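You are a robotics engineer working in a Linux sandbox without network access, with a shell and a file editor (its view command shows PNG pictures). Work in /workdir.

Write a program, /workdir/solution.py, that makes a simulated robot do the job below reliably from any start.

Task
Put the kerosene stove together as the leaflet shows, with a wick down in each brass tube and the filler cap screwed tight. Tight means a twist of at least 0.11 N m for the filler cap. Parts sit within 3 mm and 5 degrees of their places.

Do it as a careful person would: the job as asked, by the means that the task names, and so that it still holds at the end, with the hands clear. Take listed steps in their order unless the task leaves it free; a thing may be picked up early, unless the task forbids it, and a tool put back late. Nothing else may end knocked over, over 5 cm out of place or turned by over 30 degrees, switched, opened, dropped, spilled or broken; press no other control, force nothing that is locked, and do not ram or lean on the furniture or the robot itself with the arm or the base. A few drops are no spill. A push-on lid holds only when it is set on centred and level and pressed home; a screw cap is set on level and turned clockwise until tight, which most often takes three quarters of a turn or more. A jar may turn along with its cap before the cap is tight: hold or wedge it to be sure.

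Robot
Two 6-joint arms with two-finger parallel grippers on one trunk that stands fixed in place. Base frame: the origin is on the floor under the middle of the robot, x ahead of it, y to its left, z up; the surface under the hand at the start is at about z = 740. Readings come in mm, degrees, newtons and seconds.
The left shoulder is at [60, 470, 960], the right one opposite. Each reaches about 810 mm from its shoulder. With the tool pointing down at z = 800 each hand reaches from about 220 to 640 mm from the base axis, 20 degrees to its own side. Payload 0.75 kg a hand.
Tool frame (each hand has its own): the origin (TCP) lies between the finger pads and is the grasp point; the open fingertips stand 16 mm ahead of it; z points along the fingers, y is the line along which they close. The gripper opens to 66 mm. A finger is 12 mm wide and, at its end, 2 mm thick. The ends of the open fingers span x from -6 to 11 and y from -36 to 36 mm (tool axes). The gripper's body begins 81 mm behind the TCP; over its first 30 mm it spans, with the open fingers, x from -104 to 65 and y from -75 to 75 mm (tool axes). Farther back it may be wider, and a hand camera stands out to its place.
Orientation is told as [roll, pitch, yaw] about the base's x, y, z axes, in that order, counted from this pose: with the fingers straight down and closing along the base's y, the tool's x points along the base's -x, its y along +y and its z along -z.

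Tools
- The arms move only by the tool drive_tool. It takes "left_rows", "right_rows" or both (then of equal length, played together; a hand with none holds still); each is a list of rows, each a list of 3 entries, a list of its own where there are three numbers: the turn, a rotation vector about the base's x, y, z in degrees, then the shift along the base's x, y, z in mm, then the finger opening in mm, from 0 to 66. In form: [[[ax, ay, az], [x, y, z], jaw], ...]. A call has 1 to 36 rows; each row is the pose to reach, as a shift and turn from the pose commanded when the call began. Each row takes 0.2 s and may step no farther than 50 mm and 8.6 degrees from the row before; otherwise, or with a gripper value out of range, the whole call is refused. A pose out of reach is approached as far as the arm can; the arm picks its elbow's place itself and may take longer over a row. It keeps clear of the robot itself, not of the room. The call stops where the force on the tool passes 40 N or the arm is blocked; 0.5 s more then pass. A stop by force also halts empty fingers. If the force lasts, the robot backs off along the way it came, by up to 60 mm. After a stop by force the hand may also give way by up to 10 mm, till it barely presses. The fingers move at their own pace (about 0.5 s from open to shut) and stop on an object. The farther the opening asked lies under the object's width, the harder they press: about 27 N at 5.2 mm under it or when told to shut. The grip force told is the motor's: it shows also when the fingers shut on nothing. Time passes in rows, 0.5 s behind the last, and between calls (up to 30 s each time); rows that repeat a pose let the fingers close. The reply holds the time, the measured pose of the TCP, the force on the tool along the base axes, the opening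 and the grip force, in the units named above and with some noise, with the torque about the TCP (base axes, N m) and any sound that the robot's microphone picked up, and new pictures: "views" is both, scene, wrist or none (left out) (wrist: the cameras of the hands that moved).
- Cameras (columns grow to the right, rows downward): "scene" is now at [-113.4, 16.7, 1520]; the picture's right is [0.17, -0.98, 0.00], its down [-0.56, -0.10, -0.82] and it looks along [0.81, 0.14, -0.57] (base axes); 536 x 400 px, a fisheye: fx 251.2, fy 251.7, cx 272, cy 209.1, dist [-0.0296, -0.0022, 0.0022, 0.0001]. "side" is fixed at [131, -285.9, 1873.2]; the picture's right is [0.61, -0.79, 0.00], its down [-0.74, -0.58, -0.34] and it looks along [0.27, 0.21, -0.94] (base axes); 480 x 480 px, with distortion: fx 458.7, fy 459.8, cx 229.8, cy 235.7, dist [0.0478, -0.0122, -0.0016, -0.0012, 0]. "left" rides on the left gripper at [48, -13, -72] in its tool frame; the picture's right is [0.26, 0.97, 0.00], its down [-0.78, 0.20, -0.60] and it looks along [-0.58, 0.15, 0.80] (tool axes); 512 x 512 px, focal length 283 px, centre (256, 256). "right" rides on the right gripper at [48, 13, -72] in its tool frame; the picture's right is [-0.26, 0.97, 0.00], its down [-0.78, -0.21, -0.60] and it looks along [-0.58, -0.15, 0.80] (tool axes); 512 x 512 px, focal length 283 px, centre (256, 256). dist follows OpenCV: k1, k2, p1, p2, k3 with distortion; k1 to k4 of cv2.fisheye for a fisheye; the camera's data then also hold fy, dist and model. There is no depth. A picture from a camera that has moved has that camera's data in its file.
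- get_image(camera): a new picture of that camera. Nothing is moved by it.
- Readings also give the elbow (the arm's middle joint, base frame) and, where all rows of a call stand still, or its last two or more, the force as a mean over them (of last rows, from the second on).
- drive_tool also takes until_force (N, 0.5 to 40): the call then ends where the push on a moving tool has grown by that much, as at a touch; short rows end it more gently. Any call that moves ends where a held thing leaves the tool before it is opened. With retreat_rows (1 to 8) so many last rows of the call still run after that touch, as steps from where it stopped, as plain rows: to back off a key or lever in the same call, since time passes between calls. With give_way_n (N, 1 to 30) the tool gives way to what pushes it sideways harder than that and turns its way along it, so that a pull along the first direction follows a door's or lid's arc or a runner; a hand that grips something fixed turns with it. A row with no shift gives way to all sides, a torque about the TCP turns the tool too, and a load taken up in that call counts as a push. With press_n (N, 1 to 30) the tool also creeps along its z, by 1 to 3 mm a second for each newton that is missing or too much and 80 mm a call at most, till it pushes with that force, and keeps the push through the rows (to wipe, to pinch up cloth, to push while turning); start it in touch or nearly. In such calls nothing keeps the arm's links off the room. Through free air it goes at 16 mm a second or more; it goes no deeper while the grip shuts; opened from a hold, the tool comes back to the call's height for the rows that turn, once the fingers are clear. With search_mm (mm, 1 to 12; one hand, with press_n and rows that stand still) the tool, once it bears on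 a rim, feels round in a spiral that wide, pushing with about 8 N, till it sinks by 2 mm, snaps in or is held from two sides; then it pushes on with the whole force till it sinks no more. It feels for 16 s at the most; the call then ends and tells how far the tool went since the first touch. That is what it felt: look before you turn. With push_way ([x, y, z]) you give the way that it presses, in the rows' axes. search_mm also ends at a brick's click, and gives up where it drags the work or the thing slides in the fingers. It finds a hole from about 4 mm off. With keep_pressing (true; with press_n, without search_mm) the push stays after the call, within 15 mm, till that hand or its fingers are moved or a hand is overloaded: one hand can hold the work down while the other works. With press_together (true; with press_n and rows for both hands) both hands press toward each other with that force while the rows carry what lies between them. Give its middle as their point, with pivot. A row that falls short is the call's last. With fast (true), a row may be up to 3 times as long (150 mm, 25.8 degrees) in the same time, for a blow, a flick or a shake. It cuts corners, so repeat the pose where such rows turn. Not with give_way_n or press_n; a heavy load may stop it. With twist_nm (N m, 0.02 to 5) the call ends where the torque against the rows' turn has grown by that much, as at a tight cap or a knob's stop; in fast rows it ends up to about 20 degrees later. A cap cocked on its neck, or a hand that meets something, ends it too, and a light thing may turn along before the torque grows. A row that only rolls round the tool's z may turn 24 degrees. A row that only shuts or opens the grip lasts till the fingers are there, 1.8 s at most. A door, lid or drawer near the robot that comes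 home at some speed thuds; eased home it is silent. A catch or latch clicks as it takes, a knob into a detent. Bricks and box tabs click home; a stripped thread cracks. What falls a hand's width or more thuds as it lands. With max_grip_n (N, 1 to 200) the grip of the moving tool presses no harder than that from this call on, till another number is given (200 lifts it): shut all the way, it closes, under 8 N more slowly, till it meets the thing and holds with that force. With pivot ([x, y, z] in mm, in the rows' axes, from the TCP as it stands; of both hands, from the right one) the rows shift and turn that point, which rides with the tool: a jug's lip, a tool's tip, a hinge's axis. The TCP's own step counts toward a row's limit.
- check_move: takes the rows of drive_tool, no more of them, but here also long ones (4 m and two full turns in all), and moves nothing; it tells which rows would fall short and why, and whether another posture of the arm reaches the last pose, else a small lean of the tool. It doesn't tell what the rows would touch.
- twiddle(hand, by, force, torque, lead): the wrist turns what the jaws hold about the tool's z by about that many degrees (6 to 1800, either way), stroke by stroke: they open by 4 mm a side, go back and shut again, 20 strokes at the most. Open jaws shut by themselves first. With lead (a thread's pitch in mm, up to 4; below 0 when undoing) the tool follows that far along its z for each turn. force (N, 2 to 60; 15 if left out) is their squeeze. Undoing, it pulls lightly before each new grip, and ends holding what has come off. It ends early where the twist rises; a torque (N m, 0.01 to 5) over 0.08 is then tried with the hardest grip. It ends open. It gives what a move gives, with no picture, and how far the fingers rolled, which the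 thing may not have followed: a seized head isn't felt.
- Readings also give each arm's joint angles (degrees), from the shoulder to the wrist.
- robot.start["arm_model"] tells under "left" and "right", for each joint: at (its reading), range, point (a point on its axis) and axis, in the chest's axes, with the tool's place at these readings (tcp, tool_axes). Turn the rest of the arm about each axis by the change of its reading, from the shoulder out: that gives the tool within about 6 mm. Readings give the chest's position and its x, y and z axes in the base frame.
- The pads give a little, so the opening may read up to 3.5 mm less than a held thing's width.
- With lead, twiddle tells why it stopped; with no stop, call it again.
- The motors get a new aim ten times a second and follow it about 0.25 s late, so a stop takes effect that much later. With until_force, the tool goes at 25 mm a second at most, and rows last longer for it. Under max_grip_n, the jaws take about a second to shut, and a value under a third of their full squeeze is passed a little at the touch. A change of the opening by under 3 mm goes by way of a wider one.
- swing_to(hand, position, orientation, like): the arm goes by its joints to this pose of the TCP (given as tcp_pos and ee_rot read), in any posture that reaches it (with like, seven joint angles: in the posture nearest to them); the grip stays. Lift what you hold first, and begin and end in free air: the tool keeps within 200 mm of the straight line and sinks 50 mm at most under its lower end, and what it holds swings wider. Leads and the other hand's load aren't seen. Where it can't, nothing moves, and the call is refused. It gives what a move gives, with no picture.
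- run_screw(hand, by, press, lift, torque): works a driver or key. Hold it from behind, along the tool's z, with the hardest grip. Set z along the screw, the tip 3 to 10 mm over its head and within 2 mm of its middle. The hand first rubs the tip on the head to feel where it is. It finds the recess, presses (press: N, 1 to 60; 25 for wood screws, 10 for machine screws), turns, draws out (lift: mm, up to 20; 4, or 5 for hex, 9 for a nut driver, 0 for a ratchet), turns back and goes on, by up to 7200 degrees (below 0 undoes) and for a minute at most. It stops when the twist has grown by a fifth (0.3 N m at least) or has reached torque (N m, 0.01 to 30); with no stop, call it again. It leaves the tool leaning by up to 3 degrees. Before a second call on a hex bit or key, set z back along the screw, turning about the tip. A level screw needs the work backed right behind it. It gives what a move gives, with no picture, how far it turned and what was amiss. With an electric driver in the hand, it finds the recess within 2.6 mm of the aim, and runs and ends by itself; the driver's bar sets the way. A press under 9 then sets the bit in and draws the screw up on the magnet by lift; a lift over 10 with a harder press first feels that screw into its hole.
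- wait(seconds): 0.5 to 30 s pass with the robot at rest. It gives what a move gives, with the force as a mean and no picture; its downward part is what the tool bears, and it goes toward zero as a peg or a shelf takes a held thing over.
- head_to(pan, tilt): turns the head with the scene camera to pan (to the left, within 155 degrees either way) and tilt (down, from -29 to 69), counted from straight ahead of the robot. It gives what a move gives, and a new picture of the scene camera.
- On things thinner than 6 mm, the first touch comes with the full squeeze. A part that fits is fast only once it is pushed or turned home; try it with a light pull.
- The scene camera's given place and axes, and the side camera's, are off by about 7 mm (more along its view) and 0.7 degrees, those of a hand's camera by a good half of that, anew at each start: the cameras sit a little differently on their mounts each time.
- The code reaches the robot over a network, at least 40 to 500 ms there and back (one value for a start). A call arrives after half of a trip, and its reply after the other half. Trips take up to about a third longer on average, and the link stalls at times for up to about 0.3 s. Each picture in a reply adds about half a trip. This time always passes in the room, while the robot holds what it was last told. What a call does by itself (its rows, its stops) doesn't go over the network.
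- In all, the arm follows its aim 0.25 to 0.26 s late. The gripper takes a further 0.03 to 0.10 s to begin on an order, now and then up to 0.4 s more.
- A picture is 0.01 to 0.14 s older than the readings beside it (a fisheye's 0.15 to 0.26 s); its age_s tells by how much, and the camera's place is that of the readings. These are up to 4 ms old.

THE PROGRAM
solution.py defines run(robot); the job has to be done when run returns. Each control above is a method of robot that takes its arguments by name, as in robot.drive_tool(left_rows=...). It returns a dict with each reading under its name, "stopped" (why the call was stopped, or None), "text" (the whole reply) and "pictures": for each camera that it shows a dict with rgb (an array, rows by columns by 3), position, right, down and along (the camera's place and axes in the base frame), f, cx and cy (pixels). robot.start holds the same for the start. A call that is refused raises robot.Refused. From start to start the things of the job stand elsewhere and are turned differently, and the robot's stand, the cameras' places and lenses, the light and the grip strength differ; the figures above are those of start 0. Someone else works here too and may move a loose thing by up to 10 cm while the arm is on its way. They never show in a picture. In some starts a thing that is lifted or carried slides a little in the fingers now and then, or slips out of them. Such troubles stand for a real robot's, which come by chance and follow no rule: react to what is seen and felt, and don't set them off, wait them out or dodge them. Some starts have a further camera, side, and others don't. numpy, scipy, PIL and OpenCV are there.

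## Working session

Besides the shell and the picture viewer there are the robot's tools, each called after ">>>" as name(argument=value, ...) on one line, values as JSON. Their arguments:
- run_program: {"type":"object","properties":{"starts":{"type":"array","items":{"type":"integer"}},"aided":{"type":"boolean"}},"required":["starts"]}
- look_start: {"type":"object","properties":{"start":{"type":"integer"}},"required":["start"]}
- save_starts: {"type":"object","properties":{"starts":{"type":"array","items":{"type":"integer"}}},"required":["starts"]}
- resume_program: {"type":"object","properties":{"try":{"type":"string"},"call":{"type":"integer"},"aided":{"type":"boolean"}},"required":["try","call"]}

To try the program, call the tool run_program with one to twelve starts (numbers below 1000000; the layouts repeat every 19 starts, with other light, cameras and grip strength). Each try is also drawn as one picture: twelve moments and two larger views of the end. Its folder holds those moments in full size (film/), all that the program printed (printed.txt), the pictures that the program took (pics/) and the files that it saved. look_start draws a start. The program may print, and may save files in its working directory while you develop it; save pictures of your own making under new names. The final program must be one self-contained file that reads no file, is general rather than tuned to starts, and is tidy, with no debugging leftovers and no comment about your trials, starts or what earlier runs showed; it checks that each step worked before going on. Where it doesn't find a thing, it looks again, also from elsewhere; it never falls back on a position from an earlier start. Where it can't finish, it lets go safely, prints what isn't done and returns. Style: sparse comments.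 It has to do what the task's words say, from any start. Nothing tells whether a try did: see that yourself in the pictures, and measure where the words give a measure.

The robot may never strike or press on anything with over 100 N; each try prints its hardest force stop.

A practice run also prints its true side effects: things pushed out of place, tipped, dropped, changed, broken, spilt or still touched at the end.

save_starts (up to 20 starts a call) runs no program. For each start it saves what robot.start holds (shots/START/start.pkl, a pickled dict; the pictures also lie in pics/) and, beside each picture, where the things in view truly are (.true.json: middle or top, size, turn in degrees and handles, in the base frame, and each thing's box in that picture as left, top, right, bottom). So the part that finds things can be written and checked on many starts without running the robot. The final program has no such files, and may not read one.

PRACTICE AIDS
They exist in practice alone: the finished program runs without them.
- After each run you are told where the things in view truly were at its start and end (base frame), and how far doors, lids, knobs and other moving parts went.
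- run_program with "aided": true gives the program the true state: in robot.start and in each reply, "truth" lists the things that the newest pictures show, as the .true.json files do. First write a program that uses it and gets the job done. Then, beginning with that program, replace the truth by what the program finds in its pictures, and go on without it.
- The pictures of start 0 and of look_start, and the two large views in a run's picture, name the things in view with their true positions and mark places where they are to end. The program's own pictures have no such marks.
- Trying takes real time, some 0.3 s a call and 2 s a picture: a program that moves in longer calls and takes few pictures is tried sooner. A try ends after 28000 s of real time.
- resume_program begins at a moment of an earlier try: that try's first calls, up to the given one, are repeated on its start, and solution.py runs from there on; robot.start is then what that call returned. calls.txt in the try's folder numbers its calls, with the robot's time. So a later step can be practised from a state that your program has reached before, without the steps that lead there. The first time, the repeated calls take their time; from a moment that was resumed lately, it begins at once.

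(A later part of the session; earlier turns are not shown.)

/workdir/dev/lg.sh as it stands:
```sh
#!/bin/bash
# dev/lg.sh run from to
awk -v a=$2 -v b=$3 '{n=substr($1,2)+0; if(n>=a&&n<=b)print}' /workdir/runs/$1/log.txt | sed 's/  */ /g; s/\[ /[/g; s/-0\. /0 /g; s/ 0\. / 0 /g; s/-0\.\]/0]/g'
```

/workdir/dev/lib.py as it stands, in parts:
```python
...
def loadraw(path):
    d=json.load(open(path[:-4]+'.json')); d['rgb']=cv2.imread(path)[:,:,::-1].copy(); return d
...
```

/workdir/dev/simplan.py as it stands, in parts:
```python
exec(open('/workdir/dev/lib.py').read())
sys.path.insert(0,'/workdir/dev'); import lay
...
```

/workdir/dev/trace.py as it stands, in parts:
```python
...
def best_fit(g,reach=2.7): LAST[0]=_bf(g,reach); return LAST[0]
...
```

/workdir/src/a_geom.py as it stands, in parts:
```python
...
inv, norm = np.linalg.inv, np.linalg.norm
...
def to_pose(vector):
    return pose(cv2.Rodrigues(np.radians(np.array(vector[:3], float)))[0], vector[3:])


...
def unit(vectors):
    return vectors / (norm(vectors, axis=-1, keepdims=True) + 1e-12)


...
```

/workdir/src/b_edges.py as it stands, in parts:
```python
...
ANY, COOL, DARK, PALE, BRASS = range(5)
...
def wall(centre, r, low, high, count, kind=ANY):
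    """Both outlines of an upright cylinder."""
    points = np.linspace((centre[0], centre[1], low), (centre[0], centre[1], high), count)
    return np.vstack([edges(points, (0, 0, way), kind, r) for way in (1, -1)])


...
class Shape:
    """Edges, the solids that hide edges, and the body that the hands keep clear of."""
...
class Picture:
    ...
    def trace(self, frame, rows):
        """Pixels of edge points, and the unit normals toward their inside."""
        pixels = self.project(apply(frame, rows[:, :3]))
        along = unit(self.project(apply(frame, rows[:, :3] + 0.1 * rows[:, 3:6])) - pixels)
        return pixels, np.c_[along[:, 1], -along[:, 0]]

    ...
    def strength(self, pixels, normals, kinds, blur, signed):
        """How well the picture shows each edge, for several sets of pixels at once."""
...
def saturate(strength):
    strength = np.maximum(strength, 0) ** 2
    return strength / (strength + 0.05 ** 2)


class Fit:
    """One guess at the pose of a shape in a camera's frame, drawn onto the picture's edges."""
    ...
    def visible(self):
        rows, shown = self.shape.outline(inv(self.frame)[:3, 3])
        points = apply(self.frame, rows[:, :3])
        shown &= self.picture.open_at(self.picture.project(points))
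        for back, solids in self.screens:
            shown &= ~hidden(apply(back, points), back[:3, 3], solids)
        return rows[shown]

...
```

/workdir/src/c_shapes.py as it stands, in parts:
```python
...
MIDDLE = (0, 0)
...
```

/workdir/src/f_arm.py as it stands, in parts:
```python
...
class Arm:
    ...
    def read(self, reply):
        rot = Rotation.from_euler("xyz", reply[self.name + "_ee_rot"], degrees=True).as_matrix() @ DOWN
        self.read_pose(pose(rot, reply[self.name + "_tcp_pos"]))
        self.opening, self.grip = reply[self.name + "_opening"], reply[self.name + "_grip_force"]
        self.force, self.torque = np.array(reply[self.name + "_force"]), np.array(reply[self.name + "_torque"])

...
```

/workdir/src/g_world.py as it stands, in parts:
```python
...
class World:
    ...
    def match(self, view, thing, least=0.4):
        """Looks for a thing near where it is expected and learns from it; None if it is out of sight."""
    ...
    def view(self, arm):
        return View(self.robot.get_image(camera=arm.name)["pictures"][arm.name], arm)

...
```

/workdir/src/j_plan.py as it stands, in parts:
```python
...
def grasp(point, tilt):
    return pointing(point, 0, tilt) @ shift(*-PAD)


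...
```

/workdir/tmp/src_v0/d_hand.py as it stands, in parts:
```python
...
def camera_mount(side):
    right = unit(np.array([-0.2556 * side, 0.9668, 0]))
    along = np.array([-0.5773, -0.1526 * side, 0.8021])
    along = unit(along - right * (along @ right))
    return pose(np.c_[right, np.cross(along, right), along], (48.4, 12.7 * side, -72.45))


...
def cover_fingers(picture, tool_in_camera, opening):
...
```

```bash
cd /workdir; for r in 14 0 17 8; do echo == $r; grep "check_hold\|TAKE\|check_seat" runs/018_start$r/log.txt | python3 -c "
import sys,re
o=''
for l in sys.stdin:
    if 'TAKE' in l: print(o); o=re.sub(r'\s+',' ',l.replace('TAKE',''))[:40]
    elif 'check_hold' in l:
        m=re.search(r'pad \[(.*?)\] tilt (\S+)',l); p=[float(x) for x in m.group(1).split()]; t=re.search(r' t(\d+) z',l)
        s='(%.0f,%.0f,%.0f;%.0f t%s)'%(*p,float(m.group(2)),t.group(1) if t else '?')
        if not o.endswith(s): o+=s
    else: o+=' S'+re.sub(r'\s+',' ',re.search(r'\[.*?\]',l[7:]).group(0))
print(o)" | cut -c1-260; done
```

```text
== 14

[42] filler cap <0.47 right t10 a60> (-0,0,11;10 t1)(-0,-0,12;10 t1)(-0,0,12;10 t0)(-0,0,11;10 t1)(-0,0,11;10 t0) S[ 0. -0. 0. -0.3 -0.1 0.1] S[-0.1 0.1 0. -0.5 0.4 0.1]
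[189] wick <0.64 left t35 a50> (0,0,48;35 t1)(0,1,48;35 t0)(0,1,48;35 t1)(1,1,48;34 t1) S[-0.1 0.1 0. 0.1 0.1 0.2]
[223] wick <0.57 left t25 a350> (2,-0,46;23 t1)(2,-0,46;24 t2)(2,-0,46;24 t1)(4,0,46;23 t4) S[-0.1 0. 0. 0. 0.1 0.1]
[251] wick <0.61 right t35 a130> (-0,-0,47;35 t0)(-0,-0,47;35 t1)(-0,-0,47;35 t0)(-0,0,46;35 t0) S[-0.1 -0.1 0. -0. 0. 0.2]
[286] wick <0.80 left t45 a340> (0,-0,48;45 t1)(0,-0,48;44 t1)(1,-0,48;44 t0)(1,-0,48;44 t1) S[-0.2 -0. 0. 0. 0.2 0.5]
[316] wick <0.62 left t35 a50> (-0,-0,48;34 t1)(-0,0,48;34 t1)(0,1,48;34 t1)(0,1,48;34 t2) S[-0. 0.1 0. 0.1 0. -0. ]
[340] wick <0.55 left t25 a50> (-0,-0,46;25 t0)(-0,-0,47;25 t1)(-0,-0,46;25 t0) S[-0.3 0.1 0. 0.1 0.2 0.4]
[369] narrow sleeve <0.29 right t15 a60>
[377] narrow sleeve <0.29 right t15 a60>
[385] narrow sleeve <0.29 right t15 a60>(-1,-1,70;15 t0)(-1,-2,70;15 t1)(-2,-2,70;15 t0)(-1,-1,70;14 t1) S[-0.3 0.6 0. 0.3 0.2 -0.8]
[415] wide sleeve <0.94 left t35 a30> (-22,42,70;35 t1)(-22,42,71;35 t1)(-22,42,70;35 t1) S[-0.5 -0.3 0. 0. 0.1 -1.2]
[446] heat shield <0.82 left t35 a340> 
[455] heat shield <0.82 left t35 a320> (40,47,85;34 t1)(40,48,85;34 t1)(40,48,85;34 t0)(40,48,85;34 t1) S[-0.2 -0.2 0. -0. -0.1 -0.7]
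[486] pan support <0.45 right t0 a0> (53,31,8;1 t0)(53,30,8;1 t1)(53,30,8;1 t2)(53,30,8;1 t0)(53,31,8;1 t1)(53,31,8;1 t2)(53,31,8;1 t1)(53,31,8;1 t2)
== 0

[42] filler cap <0.41 right t10 a70> (-1,-1,9;10 t0)(-1,-1,9;9 t0) S[-0. 0. 0. -0.3 0.1 -0.1] S[ 0.3 0.1 -0. -0.4 0.1 0.1]
[186] wick <0.44 right t25 a170> (6,-3,51;29 t1)(4,-2,51;28 t4)(5,-3,50;29 t3)(5,-2,49;30 t4)(4,-2,49;29 t5) S[-0.3 0. 0. 0.1 0.2 -0.1]
[218] wick <0.86 right t35 a180> (0,-0,48;36 t0)(0,-0,48;36 t1) S[-0.3 -0.2 0. -0.1 0.2 0.4]
[247] wick <0.54 right t25 a170> (5,-3,52;29 t0)(4,-3,51;29 t4)(4,-2,50;29 t3)(3,-1,50;28 t3)(2,-1,50;27 t3) S[-0. -0.1 0. -0.1 -0.1 0.3]
[282] wick <0.38 right t15 a170> (5,-3,54;19 t1)(2,-1,51;17 t4)(1,-1,50;17 t2)(0,-1,49;16 t1)(-0,-1,49;16 t1) S[-0.3 -0.3 0. -0.2 0.2 0.1]
[316] wick <0.70 right t35 a170> (0,-1,47;36 t2)(1,-1,47;36 t0)(1,-1,47;36 t1)(1,-1,48;36 t1) S[ 0.1 -0. 0. -0. -0.1 0. ]
[349] wick <0.26 right t15 a170> (4,-3,52;18 t1)(-1,-0,46;16 t3)(0,-1,45;18 t1)(0,-1,45;17 t3)(-0,-1,45;17 t3) S[-0. -0.4 0. -0.3 0. 0.6]
[383] narrow sleeve <0.28 right t0 a40> (0,0,68;0 t0)(-1,-0,68;1 t1)(-1,-0,68;1 t0)(-1,-0,68;1 t1)(-1,-0,68;1 t0) S[-0.4 0.4 0. 0.1 0.2 -0.5]
[417] wide sleeve <0.57 left t0 a330> (-24,-42,68;1 t1)(-24,-41,69;1 t0)
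[452] wide sleeve <0.44 right t0 a140> (-30,-37,68;1 t0)(-30,-37,68;1 t1)(-30,-38,70;1 t0)(-30,-38,70;1 t1) S[ 0.1 -0.5 0. -0.2 -0.1 -2.1]
[492] heat shield <1.37 right t45 a70> (-57,25,88;46 t1)(-57,24,88;46 t1)(-57,24,89;46 t0)(-57,24,89;45 t1)(-59,21,90;48 t2)(-59,21,90;49 t1)(-59,21,90;49 t0)(-58,7,81;57 t1)(-59,21,90;49 t8)(-59,22,90;49 t0)(-59,21,90;50 t1) S[-0.2 -0.6 0. -0.1 -0.1 -0.2]
[555] pan support <0.34 right t0 a0> (0,60,9;0 t0)(0,61,9;0 t1)(0,61,9;1 t1)(0,61,9;1 t0)(0,61,9;1 t3) S[-0.2 -0.2 0.5 -0.2 0.2 0.2]
== 17

[59] filler cap <1.75 right t10 a60> (-0,-0,11;10 t0)(-1,-0,11;10 t0)(-1,-0,12;10 t1)(-1,-0,12;10 t0) S[-0. -0. 0. 0.1 0.2 0. ] S[ 0.2 -0. 0. 0.1 -0.1 0.1]
[282] wick <0.92 left t45 a190> (-0,0,48;45 t1)(0,0,48;45 t1)(0,0,48;46 t0)(1,0,48;46 t1) S[-0.7 0.6 0. -0.2 -0.3 0.8]
[314] wick <0.61 right t35 a350> (-2,1,48;36 t1)(-1,1,48;36 t1) S[-0.2 0. 0. 0. 0.2 0.4]
[348] wick <0.88 right t35 a0> (-0,0,47;34 t1)(0,0,47;34 t2)(0,0,47;34 t1)(1,0,46;34 t6) S[0.1 0.1 0. 0. 0. 0.1]
[382] wick <0.82 left t45 a190> (0,0,48;45 t1)(0,0,48;46 t1)(1,0,48;46 t1) S[-0.2 0.1 0. 0.1 0.1 -0.1]
[416] wick <0.92 right t45 a340> (-0,0,45;45 t0)(-0,1,45;45 t1) S[ 0.3 0.2 0. 0.2 -0.2 0. ]
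[457] wick <0.53 right t25 a350> (-1,1,46;25 t1)(-1,1,46;25 t2) S[-0.2 0. 0. -0.1 0.2 0.2]
[491] narrow sleeve <0.01 right t0 a40> (-1,-0,70;0 t0)(-1,-0,70;0 t1)(-1,-0,70;0 t0)(-1,-0,70;0 t1)(-0,0,70;1 t0) S[-0.1 -0.2 0. -0.2 -0. -0.6]
[525] wide sleeve <1.51 left t45 a30> (-22,42,71;45 t0)(-22,42,71;45 t1)(-22,42,71;45 t0)(-23,41,71;46 t0) S[ 0.1 0. 0. 0. -0. -0.2]
== 8

[40] filler cap <0.21 right t0 a60> (-0,-1,12;0 t1)(-1,-1,12;1 t0)(-0,-1,12;0 t0) S[ 0.1 0. 0. -0.3 -0.2 0.3] S[ 0. 0.1 0. -0.3 0.2 0.5]
[177] wick <0.71 left t35 a190> (-0,-0,49;35 t1)(5,2,52;39 t0)(6,2,52;40 t4)(6,2,52;40 t5)(6,2,52;40 t4)(7,3,53;40 t4)(8,3,54;40 t5)(8,3,54;40 t6)(9,3,55;40 t5)(9,3,55;40 t4)(9,3,56;39 t5) S[-0.1 0.3 0. 0.3 0.1 -0.3]
[233] wick <0.68 left t35 a190> (-0,-0,48;35 t1)(6,2,52;39 t1)(7,2,52;39 t4)(7,3,51;40 t4)(7,2,51;40 t6)(6,2,51;40 t5)(5,2,50;40 t5)(4,1,50;39 t5) S[-0.2 -0.1 0. -0. 0.2 0.5]
[286] wick <0.67 left t35 a200> (0,0,48;35 t1)(6,4,52;39 t0)(8,5,50;44 t4)(8,5,50;44 t9)(7,4,49;43 t9)(5,3,50;40 t7)(4,2,50;38 t5)(3,2,50;38 t3) S[-0.6 0.1 0. 0.1 0.4 0.1]
[325] wick <0.67 left t35 a190> (0,0,48;35 t1)(6,2,52;38 t0)(6,2,52;39 t3)(7,2,51;39 t4)(6,2,52;39 t5)(5,1,52;37 t3)(5,1,52;37 t2)(3,1,52;36 t2)(2,1,52;35 t1) S[-0.3 0.1 0. 0.1 0.2 0.1]
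[365] wick <0.58 left t25 a190> (0,0,48;25 t1)(-5,-1,44;23 t1)(-2,-1,46;24 t3)(-1,-0,47;24 t3)(-0,-0,47;25 t2) S[-0.1 0.1 0. 0. 0.1 -0. ]
[394] wick <0.56 left t25 a270> (0,-0,47;25 t0)(0,-0,47;24 t1)(0,-1,47;24 t1)(0,-1,47;24 t5) S[-0.4 0.2 0. 0.2 0.4 0.3]
[423] narrow sleeve <0.47 right t25 a100(-0,-2,69;25 t0)(0,-1,69;25 t0)(0,-1,69;25 t1)(0,-1,69;25 t0) S[ 0.2 0.3 0. 0.2 -0. -0.9]
[455] wide sleeve <1.03 left t35 a10> (8,-47,70;35 t1)(8,-47,70;35 t0)(8,-47,70;35 t1)(8,-47,71;34 t0)(8,-47,70;35 t1)(8,-47,71;35 t0)(8,-47,71;35 t1)(8,-47,70;36 t1)(8,-47,70;36 t0)(8,-47,71;36 t0)(8,-47,70;36 t1) S[-0.4 -0.6 0. 0.2 -0.1 -1.7]
[516] heat shield <0.82 left t35 a340> (-20,-59,86;35 t2)(-20,-59,86;35 t1)(-20,-59,86;35 t0)(-20,-59,86;35 t1) S[ 0.3 0.2 0. -0.2 -0.4 -0.7]
[546] pan support <0.66 right t25 a120> (-54,-28,12;24 t1)Traceback (most recent call last):
  File "<string>", line 10, in <module>
    else: o+=' S'+re.sub(r'\s+',' ',re.search(r'\[.*?\]',l[7:]).group(0))
                                    ^^^^^^^^^^^^^^^^^^^^^^^^^^^^^^^^^
AttributeError: 'NoneType' object has no attribute 'group'
```

```bash
cd /workdir; dev/lg.sh 018_start17 560 600 | cut -c1-170; dev/lg.sh 018_start14 369 385 | cut -c1-150; python3 - <<'E'
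import cv2,numpy as np
L=[('17',589),('17',600),('14',501),('14',372),('14',380),('0',522)]
import glob
ims=[]
for r,n in L:
    f=min(glob.glob(f'/workdir/runs/018_start{r}/v*.jpg'),key=lambda f:abs(int(f[-8:-4])-n)); ims.append(cv2.resize(cv2.imread(f),(600,600),interpolation=cv2.INTER_AREA))
cv2.imwrite('/workdir/tmp/m.png',np.vstack([np.hstack(ims[:3]),np.hstack(ims[3:])]))
E
```

```text
[561] see heat shield ok 0.60/0 n42 [0 0 0 0 0.1 0.2]
[565] jaw 0 op 1.9 grip 26 F[1.2 -0.5 0.1] T[12. -7. 1.]
[567] see heat shield ok 0.86/1 n23 [-0.3 -0.9 0 0.7 0.3 0.2]
[567] = check_hold op 1.9 grip 26 F[-0.1 -0.6 -4.6] T[5. -17. 1.] pad [55. 28.3 86.3] tilt 44.3 [527.2 171.9 778.9] true [526.0, 166.0, 823.0] y112.0 t1 z[776.0, 870.0]
[567] SET_IN left [0. 0 92.] 60
[569] see tank ok 0.50/0 n21 [0. -0.1 0 0.6 0.2 0.2]
[569] see heat shield ok 0.82/0 n23 [0.1 -0.1 0 0.1 0.1 -0.4]
[569] = check_hold op 1.9 grip 25 F[5. -8.3 0.3] T[20. -5. 0.] pad [55.1 28.4 86.5] tilt 44.3 [435.2 -119.5 951.2] true [433.0, -125.0, 997.0] y137.0 t2 z[948.0, 1045.0]
[574] see tank ok 0.58/0 n27 [0.1 0 0. 0 0.4 -0.2]
[574] see heat shield ok 0.87/0 n24 [0.7 -0.1 0 0.2 0.6 -1.1]
[574] = check_hold op 2.2 grip 26 F[2.3 -2.7 -2.4] T[10. -4. 1.] pad [55.1 28.9 87.2] tilt 44.9 [440.4 -117.5 920. ] true [438.0, -122.0, 966.0] y137.0 t1 z[920.0, 1013.0
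[578] see tank ok 0.51/1 n65 [-0.1 0 0 -0.2 -0.5 -0.1]
[578] see heat shield ok 0.84/0 n24 [0 -0.1 0 0.1 0 0 ]
[578] = check_hold op 2.2 grip 25 F[-3.9 5.9 -3.2] T[2. -10. 1.] pad [55.1 28.9 87.2] tilt 44.8 [439.9 -118. 852.9] true [437.0, -122.0, 899.0] y137.0 t0 z[853.0, 946.0]
[585] see tank ok 0.46/0 n84 [0 0 0 0 -0.1 0 ]
[585] see heat shield ok 0.75/1 n24 [0.3 0.2 0 0 0.1 0 ]
[585] = check_hold op 2.2 grip 26 F[-1.3 1.8 -2.5] T[5. -11. -3.] pad [54.8 29.2 87.2] tilt 45.2 [440.5 -119.4 832.9] true [437.0, -123.0, 880.0] y137.0 t0 z[833.0, 926.0
[586] jaw 10 op 10.4 grip 0 F[-0.5 -0.2 0.2] T[-4. 1. -4.]
[589] see tank ok 0.48/2 n129 [-0.1 0 -0.2 -0.8 -0.7 0.3]
[589] see heat shield ok 0.84/12 n24 [8.5 0.2 0 -5.5 0 -23.1]
[589] TROUBLE in check_seat the heat shield does not sit right
[589] RECOVER
[590] TAKE heat shield <0.48 right t0 a150>
[593] see tank ok 0.37/4 n425 [-0.2 0.2 0 0. 0.3 -0.8]
[595] see tank NO 0.29/3 n207 [0 -0.1 -0.1 0.6 -0.7 0.2]
[595] TROUBLE in take the tank is not where it was
[595] RECOVER
[596] FIND tank
[600] see tank NO 0.39/11 n673 [0.5 0.5 -15.8 -2.2 8.2 -0.7]
[600] = recognize False [446.6 -116.2 740. ] y100 true [436.0, -123.0, 841.0] y53.0 t0 z[740.0, 942.0]
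[369] see tank ok 0.67/3 n497 [0. 0 0.2 0.6 0.5 0.4]
[369] see wick ok 0.75/0 n23 [-0.3 0.1 0 0.1 0.2 0.4]
[369] = check_seat [-0.3 0.1 0 0.1 0.2 0.4] true [417.0, -24.0, 840.0] y-117.0 t0 z[812.0, 868.0]
[369] TAKE narrow sleeve <0.29 right t15 a60>
[372] see tank ok 0.55/13 n376 [0.3 -0.3 -0.2 3.3 3.6 -0.9]
[372] see wick block NO 0.07/0 n99 [0. 0 0 0 0.2 0.1]
[372] TROUBLE in take the wick block has been moved
[372] RECOVER
[373] FIND wick block
[377] see wick block ok 0.72/9 n106 [0 0.1 -22. -13.8 0.3 0.2]
[377] = recognize True [342. 172.5 740. ] y114 true [339.0, 175.0, 753.0] y-65.0 t0 z[740.0, 766.0]
[377] TAKE narrow sleeve <0.29 right t15 a60>
[380] see tank ok 0.56/10 n382 [0.3 -0.3 -0.1 2.9 3.1 -0.5]
[380] see wick block ok 0.63/16 n100 [-0.1 -0.2 0 2. -4.7 1. ]
[380] see narrow sleeve NO 0.16/0 n53 [0. 0 0 0 0.1 0 ]
[380] TROUBLE in take the narrow sleeve is not where it was
[380] RECOVER
[381] FIND narrow sleeve
[385] see narrow sleeve ok 0.70/1 n79 [0 -0.1 0 9.7 -6. 0.5]
[385] = recognize True [284.2 -13.6 740. ] y-0 true [283.0, -12.0, 776.0] y17.0 t0 z[740.0, 813.0]
[385] TAKE narrow sleeve <0.29 right t15 a60>
```

View /workdir/tmp/m.png

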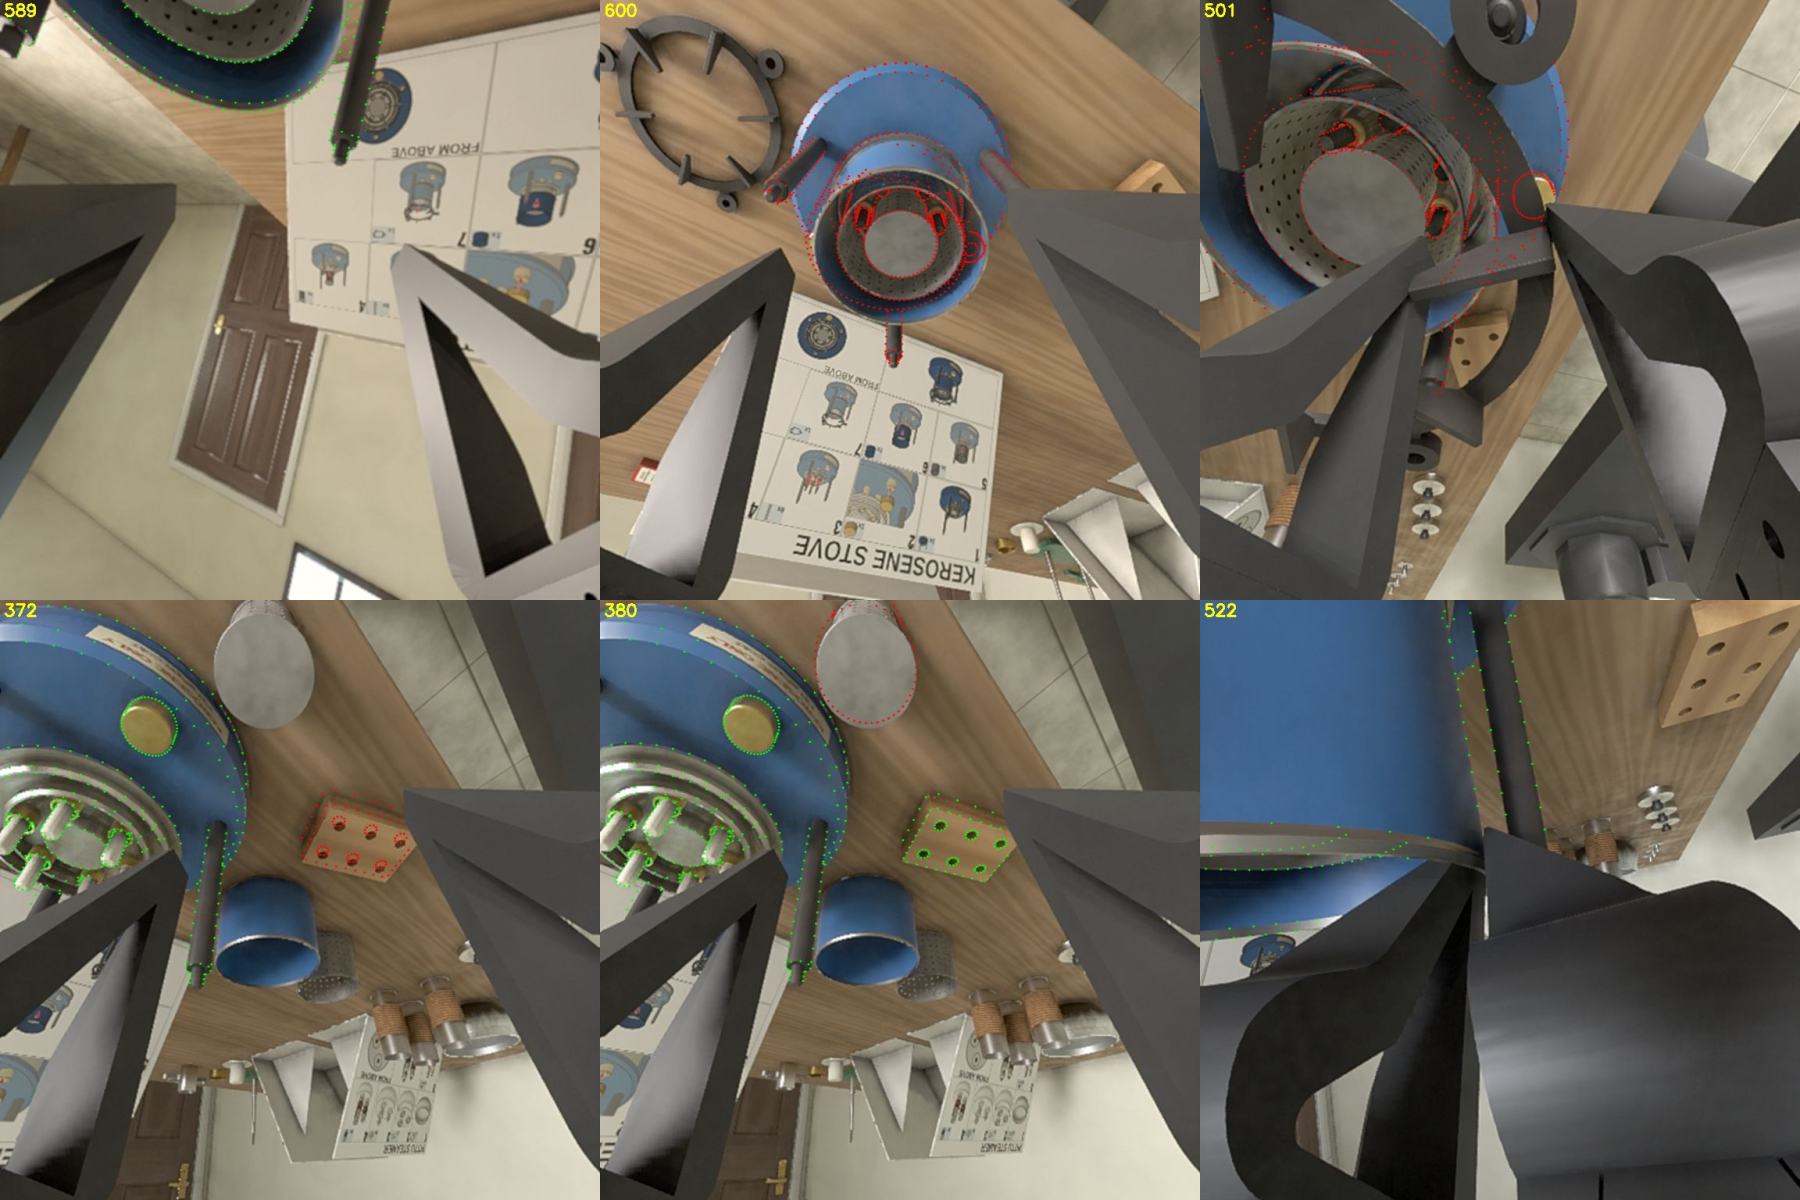

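```bash
cd /workdir; dev/lg.sh 018_start8 455 516 | cut -c1-185 | grep -v "see wide\|see heat\|see wick"; python3 - <<'E'
import cv2,numpy as np,glob,re
L=[('8',int(n)) for n in re.findall(r'\[(\d+)\] TROUBLE in set_in the wide',open('/workdir/runs/018_start8/log.txt').read())]+[('8',476),('0',512),('0',517),('0',533)]
ims=[]
for r,n in L:
    f=min(glob.glob(f'/workdir/runs/018_start{r}/v*.jpg'),key=lambda f:abs(int(f[-8:-4])-n)); ims.append(cv2.resize(cv2.imread(f)[:500],(600,390),interpolation=cv2.INTER_AREA))
cv2.imwrite('/workdir/tmp/m.png',np.vstack([np.hstack(ims[:3]),np.hstack(ims[3:])]))
E
```

```text
[455] TRUTH wick [439.0, -61.0, 842.0] 80.0 78
[455] see tank ok 0.54/4 n283 [-0.1 0.1 0.2 0.3 0.1 0.5]
[455] see narrow sleeve ok 0.64/1 n65 [0.2 0.3 0 0.2 0 -0.9]
[455] = check_seat [0.2 0.3 0 0.2 0 -0.9] true [476.0, -26.0, 868.0] y-35.0 t0 z[832.0, 905.0]
[455] TAKE wide sleeve <1.03 left t35 a10>
[458] TRUTH wick [439.0, -61.0, 842.0] 80.0 78
[460] TRUTH wick [439.0, -61.0, 842.0] 80.0 78
[465] TRUTH wick [439.0, -61.0, 842.0] 80.0 78
[467] jaw 0 op 2.0 grip 33 F[2.7 -0.4 -0.1] T[-3. -12. 2.]
[469] TRUTH wick [439.0, -61.0, 842.0] 80.0 78
[469] = check_hold op 1.9 grip 33 F[2.5 -1.8 -3.7] T[-3. 4. 1.] pad [8.3 -46.9 70.4] tilt 35.3 [527.5 338.1 782.4] true [531.0, 338.0, 821.0] y96.0 t1 z[782.0, 859.0]
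[469] SET_IN left [0. 0 92.] 100
[471] TRUTH wick [439.0, -61.0, 842.0] 80.0 78
[471] see tank ok 0.73/1 n48 [0.2 0 0 0 1.6 0.1]
[471] = check_hold op 1.9 grip 33 F[-4.5 4.1 -3.2] T[-6. 4. 3.] pad [8.2 -47. 70.4] tilt 35.3 [474.2 -23.6 956.9] true [475.0, -25.0, 996.0] y17.0 t0 z[957.0, 1034.0]
[474] TRUTH wick [439.0, -61.0, 842.0] 80.0 78
[474] see tank ok 0.77/1 n64 [0 0 0.1 0.1 0.4 0.1]
[474] = check_hold op 1.9 grip 33 F[2.1 -3. -1.5] T[-2. 7. 5.] pad [7.6 -47.1 70.4] tilt 34.8 [476.1 -26.6 918. ] true [476.0, -26.0, 957.0] y17.0 t1 z[918.0, 996.0]
[476] TRUTH wick [439.0, -61.0, 842.0] 80.0 78
[476] see tank ok 0.61/1 n82 [0 0 0.2 0.1 -0.1 -0.5]
[476] = check_hold op 1.9 grip 33 F[-1.9 2.2 -0.5] T[-5. 3. 6.] pad [8.1 -46.9 70.6] tilt 34.4 [476.8 -25.8 852.3] true [477.0, -26.0, 891.0] y17.0 t0 z[852.0, 929.0]
[484] TRUTH wick [439.0, -61.0, 842.0] 93.0 77
[484] see tank ok 0.65/1 n86 [0 0 0.1 0.1 0 0.1]
[484] = check_hold op 1.9 grip 33 F[-2.2 3.9 3. ] T[-1. -4. 3.] pad [8.2 -46.8 70.5] tilt 34.9 [481.2 -25.5 841.3] true [480.0, -26.0, 880.0] y18.0 t1 z[841.0, 918.0]
[484] TROUBLE in set_in the wide sleeve does not go down into its place
[484] RECOVER
[485] SET_IN left [0. 0 92.] 100
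[487] TRUTH wick [439.0, -60.0, 842.0] 137.0 78
[487] see tank ok 0.74/1 n48 [0.1 0 0 0.2 1. 0 ]
[487] = check_hold op 1.9 grip 33 F[5.1 -6.6 0.7] T[7. 12. 2.] pad [7.6 -47.2 70.4] tilt 35.4 [474.8 -25.8 958.3] true [475.0, -26.0, 997.0] y18.0 t1 z[958.0, 1036.0]
[491] TRUTH wick [439.0, -60.0, 842.0] 137.0 78
[491] see tank ok 0.75/0 n66 [0 0 0. 0 0.2 0.1]
[491] = check_hold op 1.9 grip 33 F[-0.3 0.7 -1.5] T[4. 7. -1.] pad [8. -46.9 70.8] tilt 35.1 [475.5 -24.8 917. ] true [475.0, -25.0, 956.0] y18.0 t0 z[918.0, 994.0]
[493] TRUTH wick [439.0, -60.0, 842.0] 137.0 78
[493] see tank ok 0.65/1 n81 [0. 0 0.2 0.2 0.1 -0.2]
[493] = check_hold op 1.9 grip 33 F[-2.1 2. -0.7] T[-5. 9. 7.] pad [8.1 -46.9 70.8] tilt 35.1 [476. -25.2 852.2] true [476.0, -26.0, 891.0] y18.0 t1 z[852.0, 929.0]
[498] TRUTH wick [437.0, -63.0, 845.0] -157.0 71
[498] see tank ok 0.33/3 n88 [0. 0 0 0.6 -0.3 -0.2]
[498] = check_hold op 1.9 grip 33 F[-1.1 0.7 0.5] T[-16. 7. 4.] pad [7.5 -47.1 70.5] tilt 35.6 [478.7 -27.1 836.8] true [477.0, -26.0, 875.0] y18.0 t1 z[836.0, 914.0]
[498] TROUBLE in set_in the wide sleeve does not go down into its place
[498] RECOVER
[499] SET_IN left [0. 0 92.] 110
[501] TRUTH wick [418.0, -93.0, 800.0] -99.0 90
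[501] see pan support ok 0.54/1 n208 [0.2 -0.1 -0.1 0.7 1.1 0 ]
[501] see tank ok 0.56/3 n43 [-0.1 0 0.1 0.6 0.3 0.2]
[501] = check_hold op 1.9 grip 33 F[5.4 -7. 0.7] T[2. 10. 2.] pad [7.6 -47.1 70.3] tilt 36.1 [473.8 -26.4 957.8] true [474.0, -27.0, 997.0] y27.0 t1 z[958.0, 1035.0]
[504] TRUTH wick [418.0, -93.0, 800.0] -99.0 90
[504] see pan support ok 0.55/1 n207 [0.1 -0.1 -0.1 0.2 0.8 -0.1]
[504] see tank ok 0.63/3 n58 [0 0 0.1 0.6 0.4 0.1]
[504] = check_hold op 1.9 grip 33 F[-3.5 3.8 -2.2] T[-7. 4. 0.] pad [7.6 -47.1 70.4] tilt 36.2 [475.3 -24.8 915.3] true [475.0, -25.0, 954.0] y27.0 t0 z[916.0, 993.0]
[507] TRUTH wick [418.0, -93.0, 800.0] -99.0 90
[507] see pan support ok 0.55/1 n206 [0. -0.1 0 0.6 0.4 0.3]
[507] see tank ok 0.63/4 n82 [0. 0 0.2 0.6 0.5 -0.3]
[507] = check_hold op 1.9 grip 34 F[3.5 -4.1 -1.3] T[0. 10. 3.] pad [8.2 -46.8 70.6] tilt 35.8 [475.6 -25.7 851.3] true [475.0, -26.0, 890.0] y28.0 t0 z[852.0, 928.0]
[512] TRUTH wick [418.0, -93.0, 800.0] -99.0 90
[512] see pan support ok 0.53/1 n198 [0.1 0 0 0 0.4 -0.3]
[512] see tank ok 0.65/1 n87 [0. 0 0.1 0.2 0.3 -0.2]
[512] = check_hold op 1.9 grip 33 F[-1.3 1.4 -1.6] T[-10. -5. -6.] pad [7.7 -47.1 70.2] tilt 36.2 [476.6 -24.9 832.7] true [476.0, -26.0, 871.0] y27.0 t1 z[832.0, 909.0]
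[513] jaw 10 op 9.7 grip 0 F[0.3 -0.5 0.9] T[4. 1. 1.]
[516] TRUTH wick [418.0, -93.0, 800.0] -99.0 90
[516] see tank ok 0.49/2 n287 [0 -0.1 0.1 1. 0 0.1]
[516] = check_seat [-0.4 -0.6 0 0.2 -0.1 -1.7] true [476.0, -26.0, 870.0] y27.0 t0 z[832.0, 908.0]
[516] TAKE heat shield <0.82 left t35 a340>
```

View /workdir/tmp/m.png

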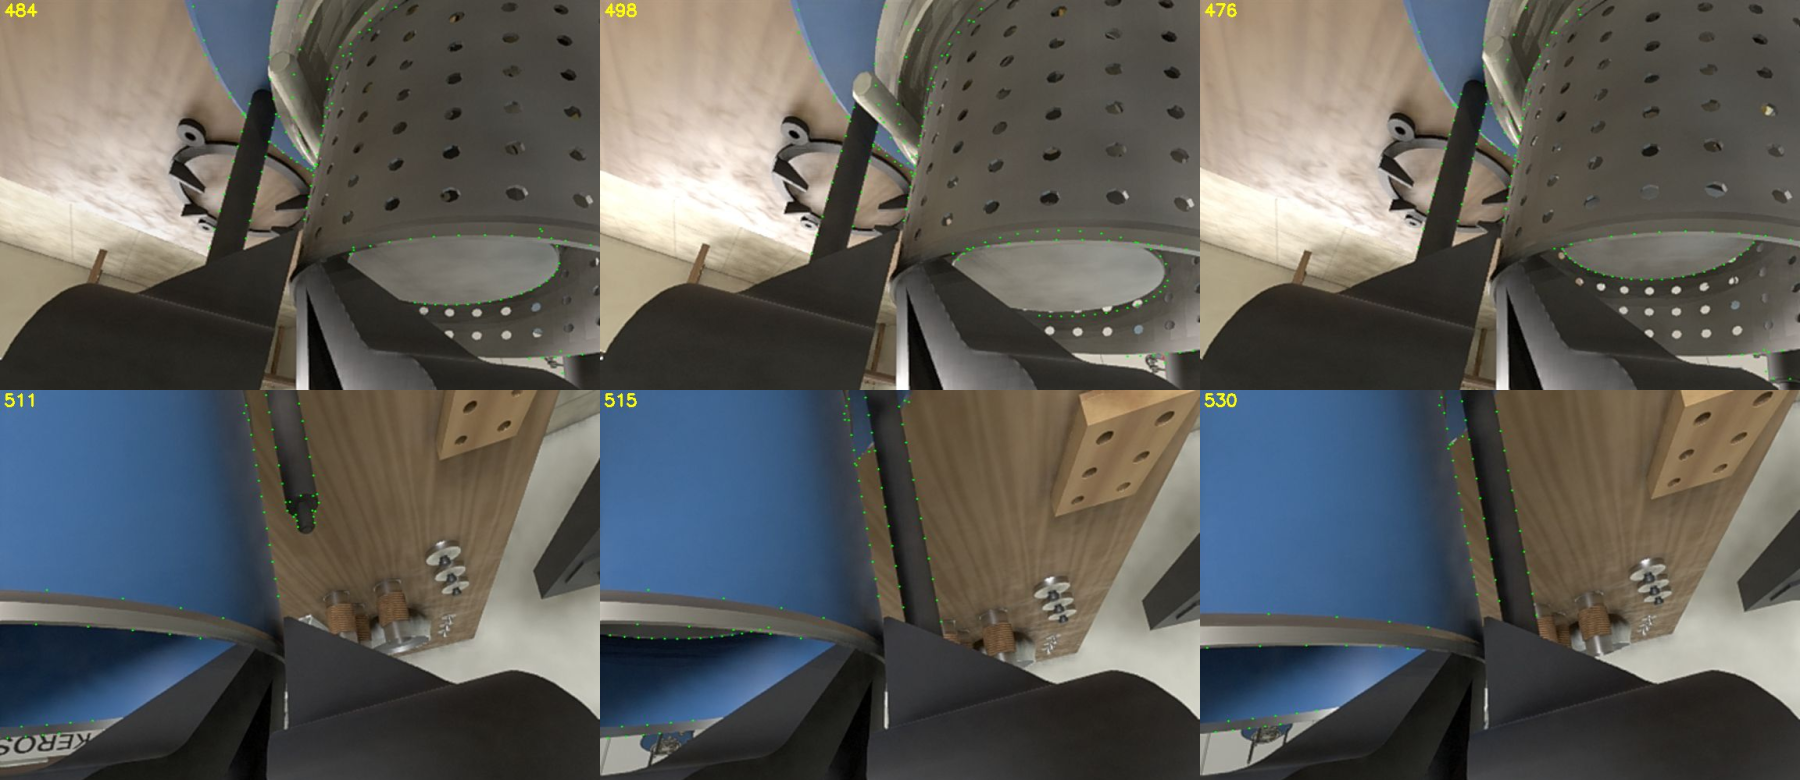

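```bash
cd /workdir; ls runs/018_start8/pics | head -8; head -5 runs/018_start8/calls.txt | cut -c1-200; cat > tmp/t9.py <<'E'
exec(open('/workdir/dev/lib.py').read())
import re
for r in (8,0,14,17):
    run=f'/workdir/runs/018_start{r}'; L=open(run+'/log.txt').read().split('\n')
    pics=sorted(f for f in glob.glob(run+'/pics/*.png') if not f.split('/')[-1].startswith('000'))
    calls=[l for l in open(run+'/calls.txt') if 'get_image' in l or 'head_to' in l]
    num=[int(re.match(r'\s*(\d+)',l).group(1)) for l in calls]; assert len(num)==len(pics),(len(num),len(pics))
    P=dict(zip(num,pics)); mounts=[np.array(re.search(r'True \[(.*)\]',l).group(1).split(),float) for l in L if '= calibrate_mount' in l]
    cur=None; out=[]
    for l in L:
        m=re.search(r'TAKE (\S+).* <\S+ (\w+) t(\d+)',l)
        if m: cur=(m.group(2),int(m.group(3))) if m.group(1)=='wick' else None; out.append([])
        if cur and '= check_hold' in l and len(out[-1])<4:
            n=int(l[1:l.index(']')]); pic=Picture(loadraw(P[n])); side=1 if cur[0]=='right' else -1
            cam=camera_mount(side)@to_pose(mounts[side<0]); cover_fingers(pic,inv(cam),8.3)
            fr=inv(cam)@inv(grasp((0,0,48),cur[1])); ray=unit(inv(fr)[:3,3]-(0,0,25)); S=np.diag([1,1,0,2,2,2.])**2; Pj=np.eye(6); Pj[3:,3:]-=np.outer(ray,ray); Pj[0,0]=1
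            S=Pj@np.diag([1,.01,0,2,2,2.])**2@Pj.T; res=[]
            for rad in np.arange(4.2,5.3,.05):
                sh=Shape([wall(MIDDLE,rad,6,40,20,PALE)]); f=best_fit(Fit(pic,sh,fr,S,False)); rows=f.visible(); px,nr=pic.trace(f.frame,rows)
                res.append((saturate(pic.strength(px[None],nr,rows[:,10].astype(int),.7,False)*.3).mean(),rad))
            out[-1].append('%.2f'%max(res)[1])
    print(r,[' '.join(o) for o in out if o])
E
python3 tmp/t9.py
```

```text
000_left.json
000_left.png
000_right.json
000_right.png
000_scene.json
000_scene.png
000_side.json
000_side.png
1 2.0 s drive_tool
2 4.0 s drive_tool
3 8.8 s drive_tool
4 13.0 s drive_tool
5 14.4 s head_to
8 ['4.30 4.60 4.65 4.90', '4.25 4.55 4.65 4.75', '4.90 4.55 4.60 4.75', '4.80 4.45 4.70 4.85', '4.65 5.20 4.80 4.95', '4.95 4.85 5.00 4.75']
0 ['4.65 4.80 4.55 4.85', '4.75 4.85 5.00 4.75', '4.65 5.00 4.75 4.85', '4.60 4.55 4.75 5.10', '4.70 4.85 4.70 4.75', '4.80 4.70 4.80 5.05']
14 ['4.85 4.50 4.85 4.90', '5.15 4.90 4.95 4.90', '4.80 4.75 4.85 5.00', '4.90 4.90 4.95 4.85', '4.90 4.90 4.90 4.95', '5.00 4.70 4.95 4.65']
17 ['4.80 4.70 4.70 4.90', '5.25 5.25 4.90 4.75', '4.20 4.80 4.85 4.80', '4.75 4.90 4.70 4.70', '4.45 4.75 4.75 4.75', '4.70 4.80 5.10 4.90']
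```

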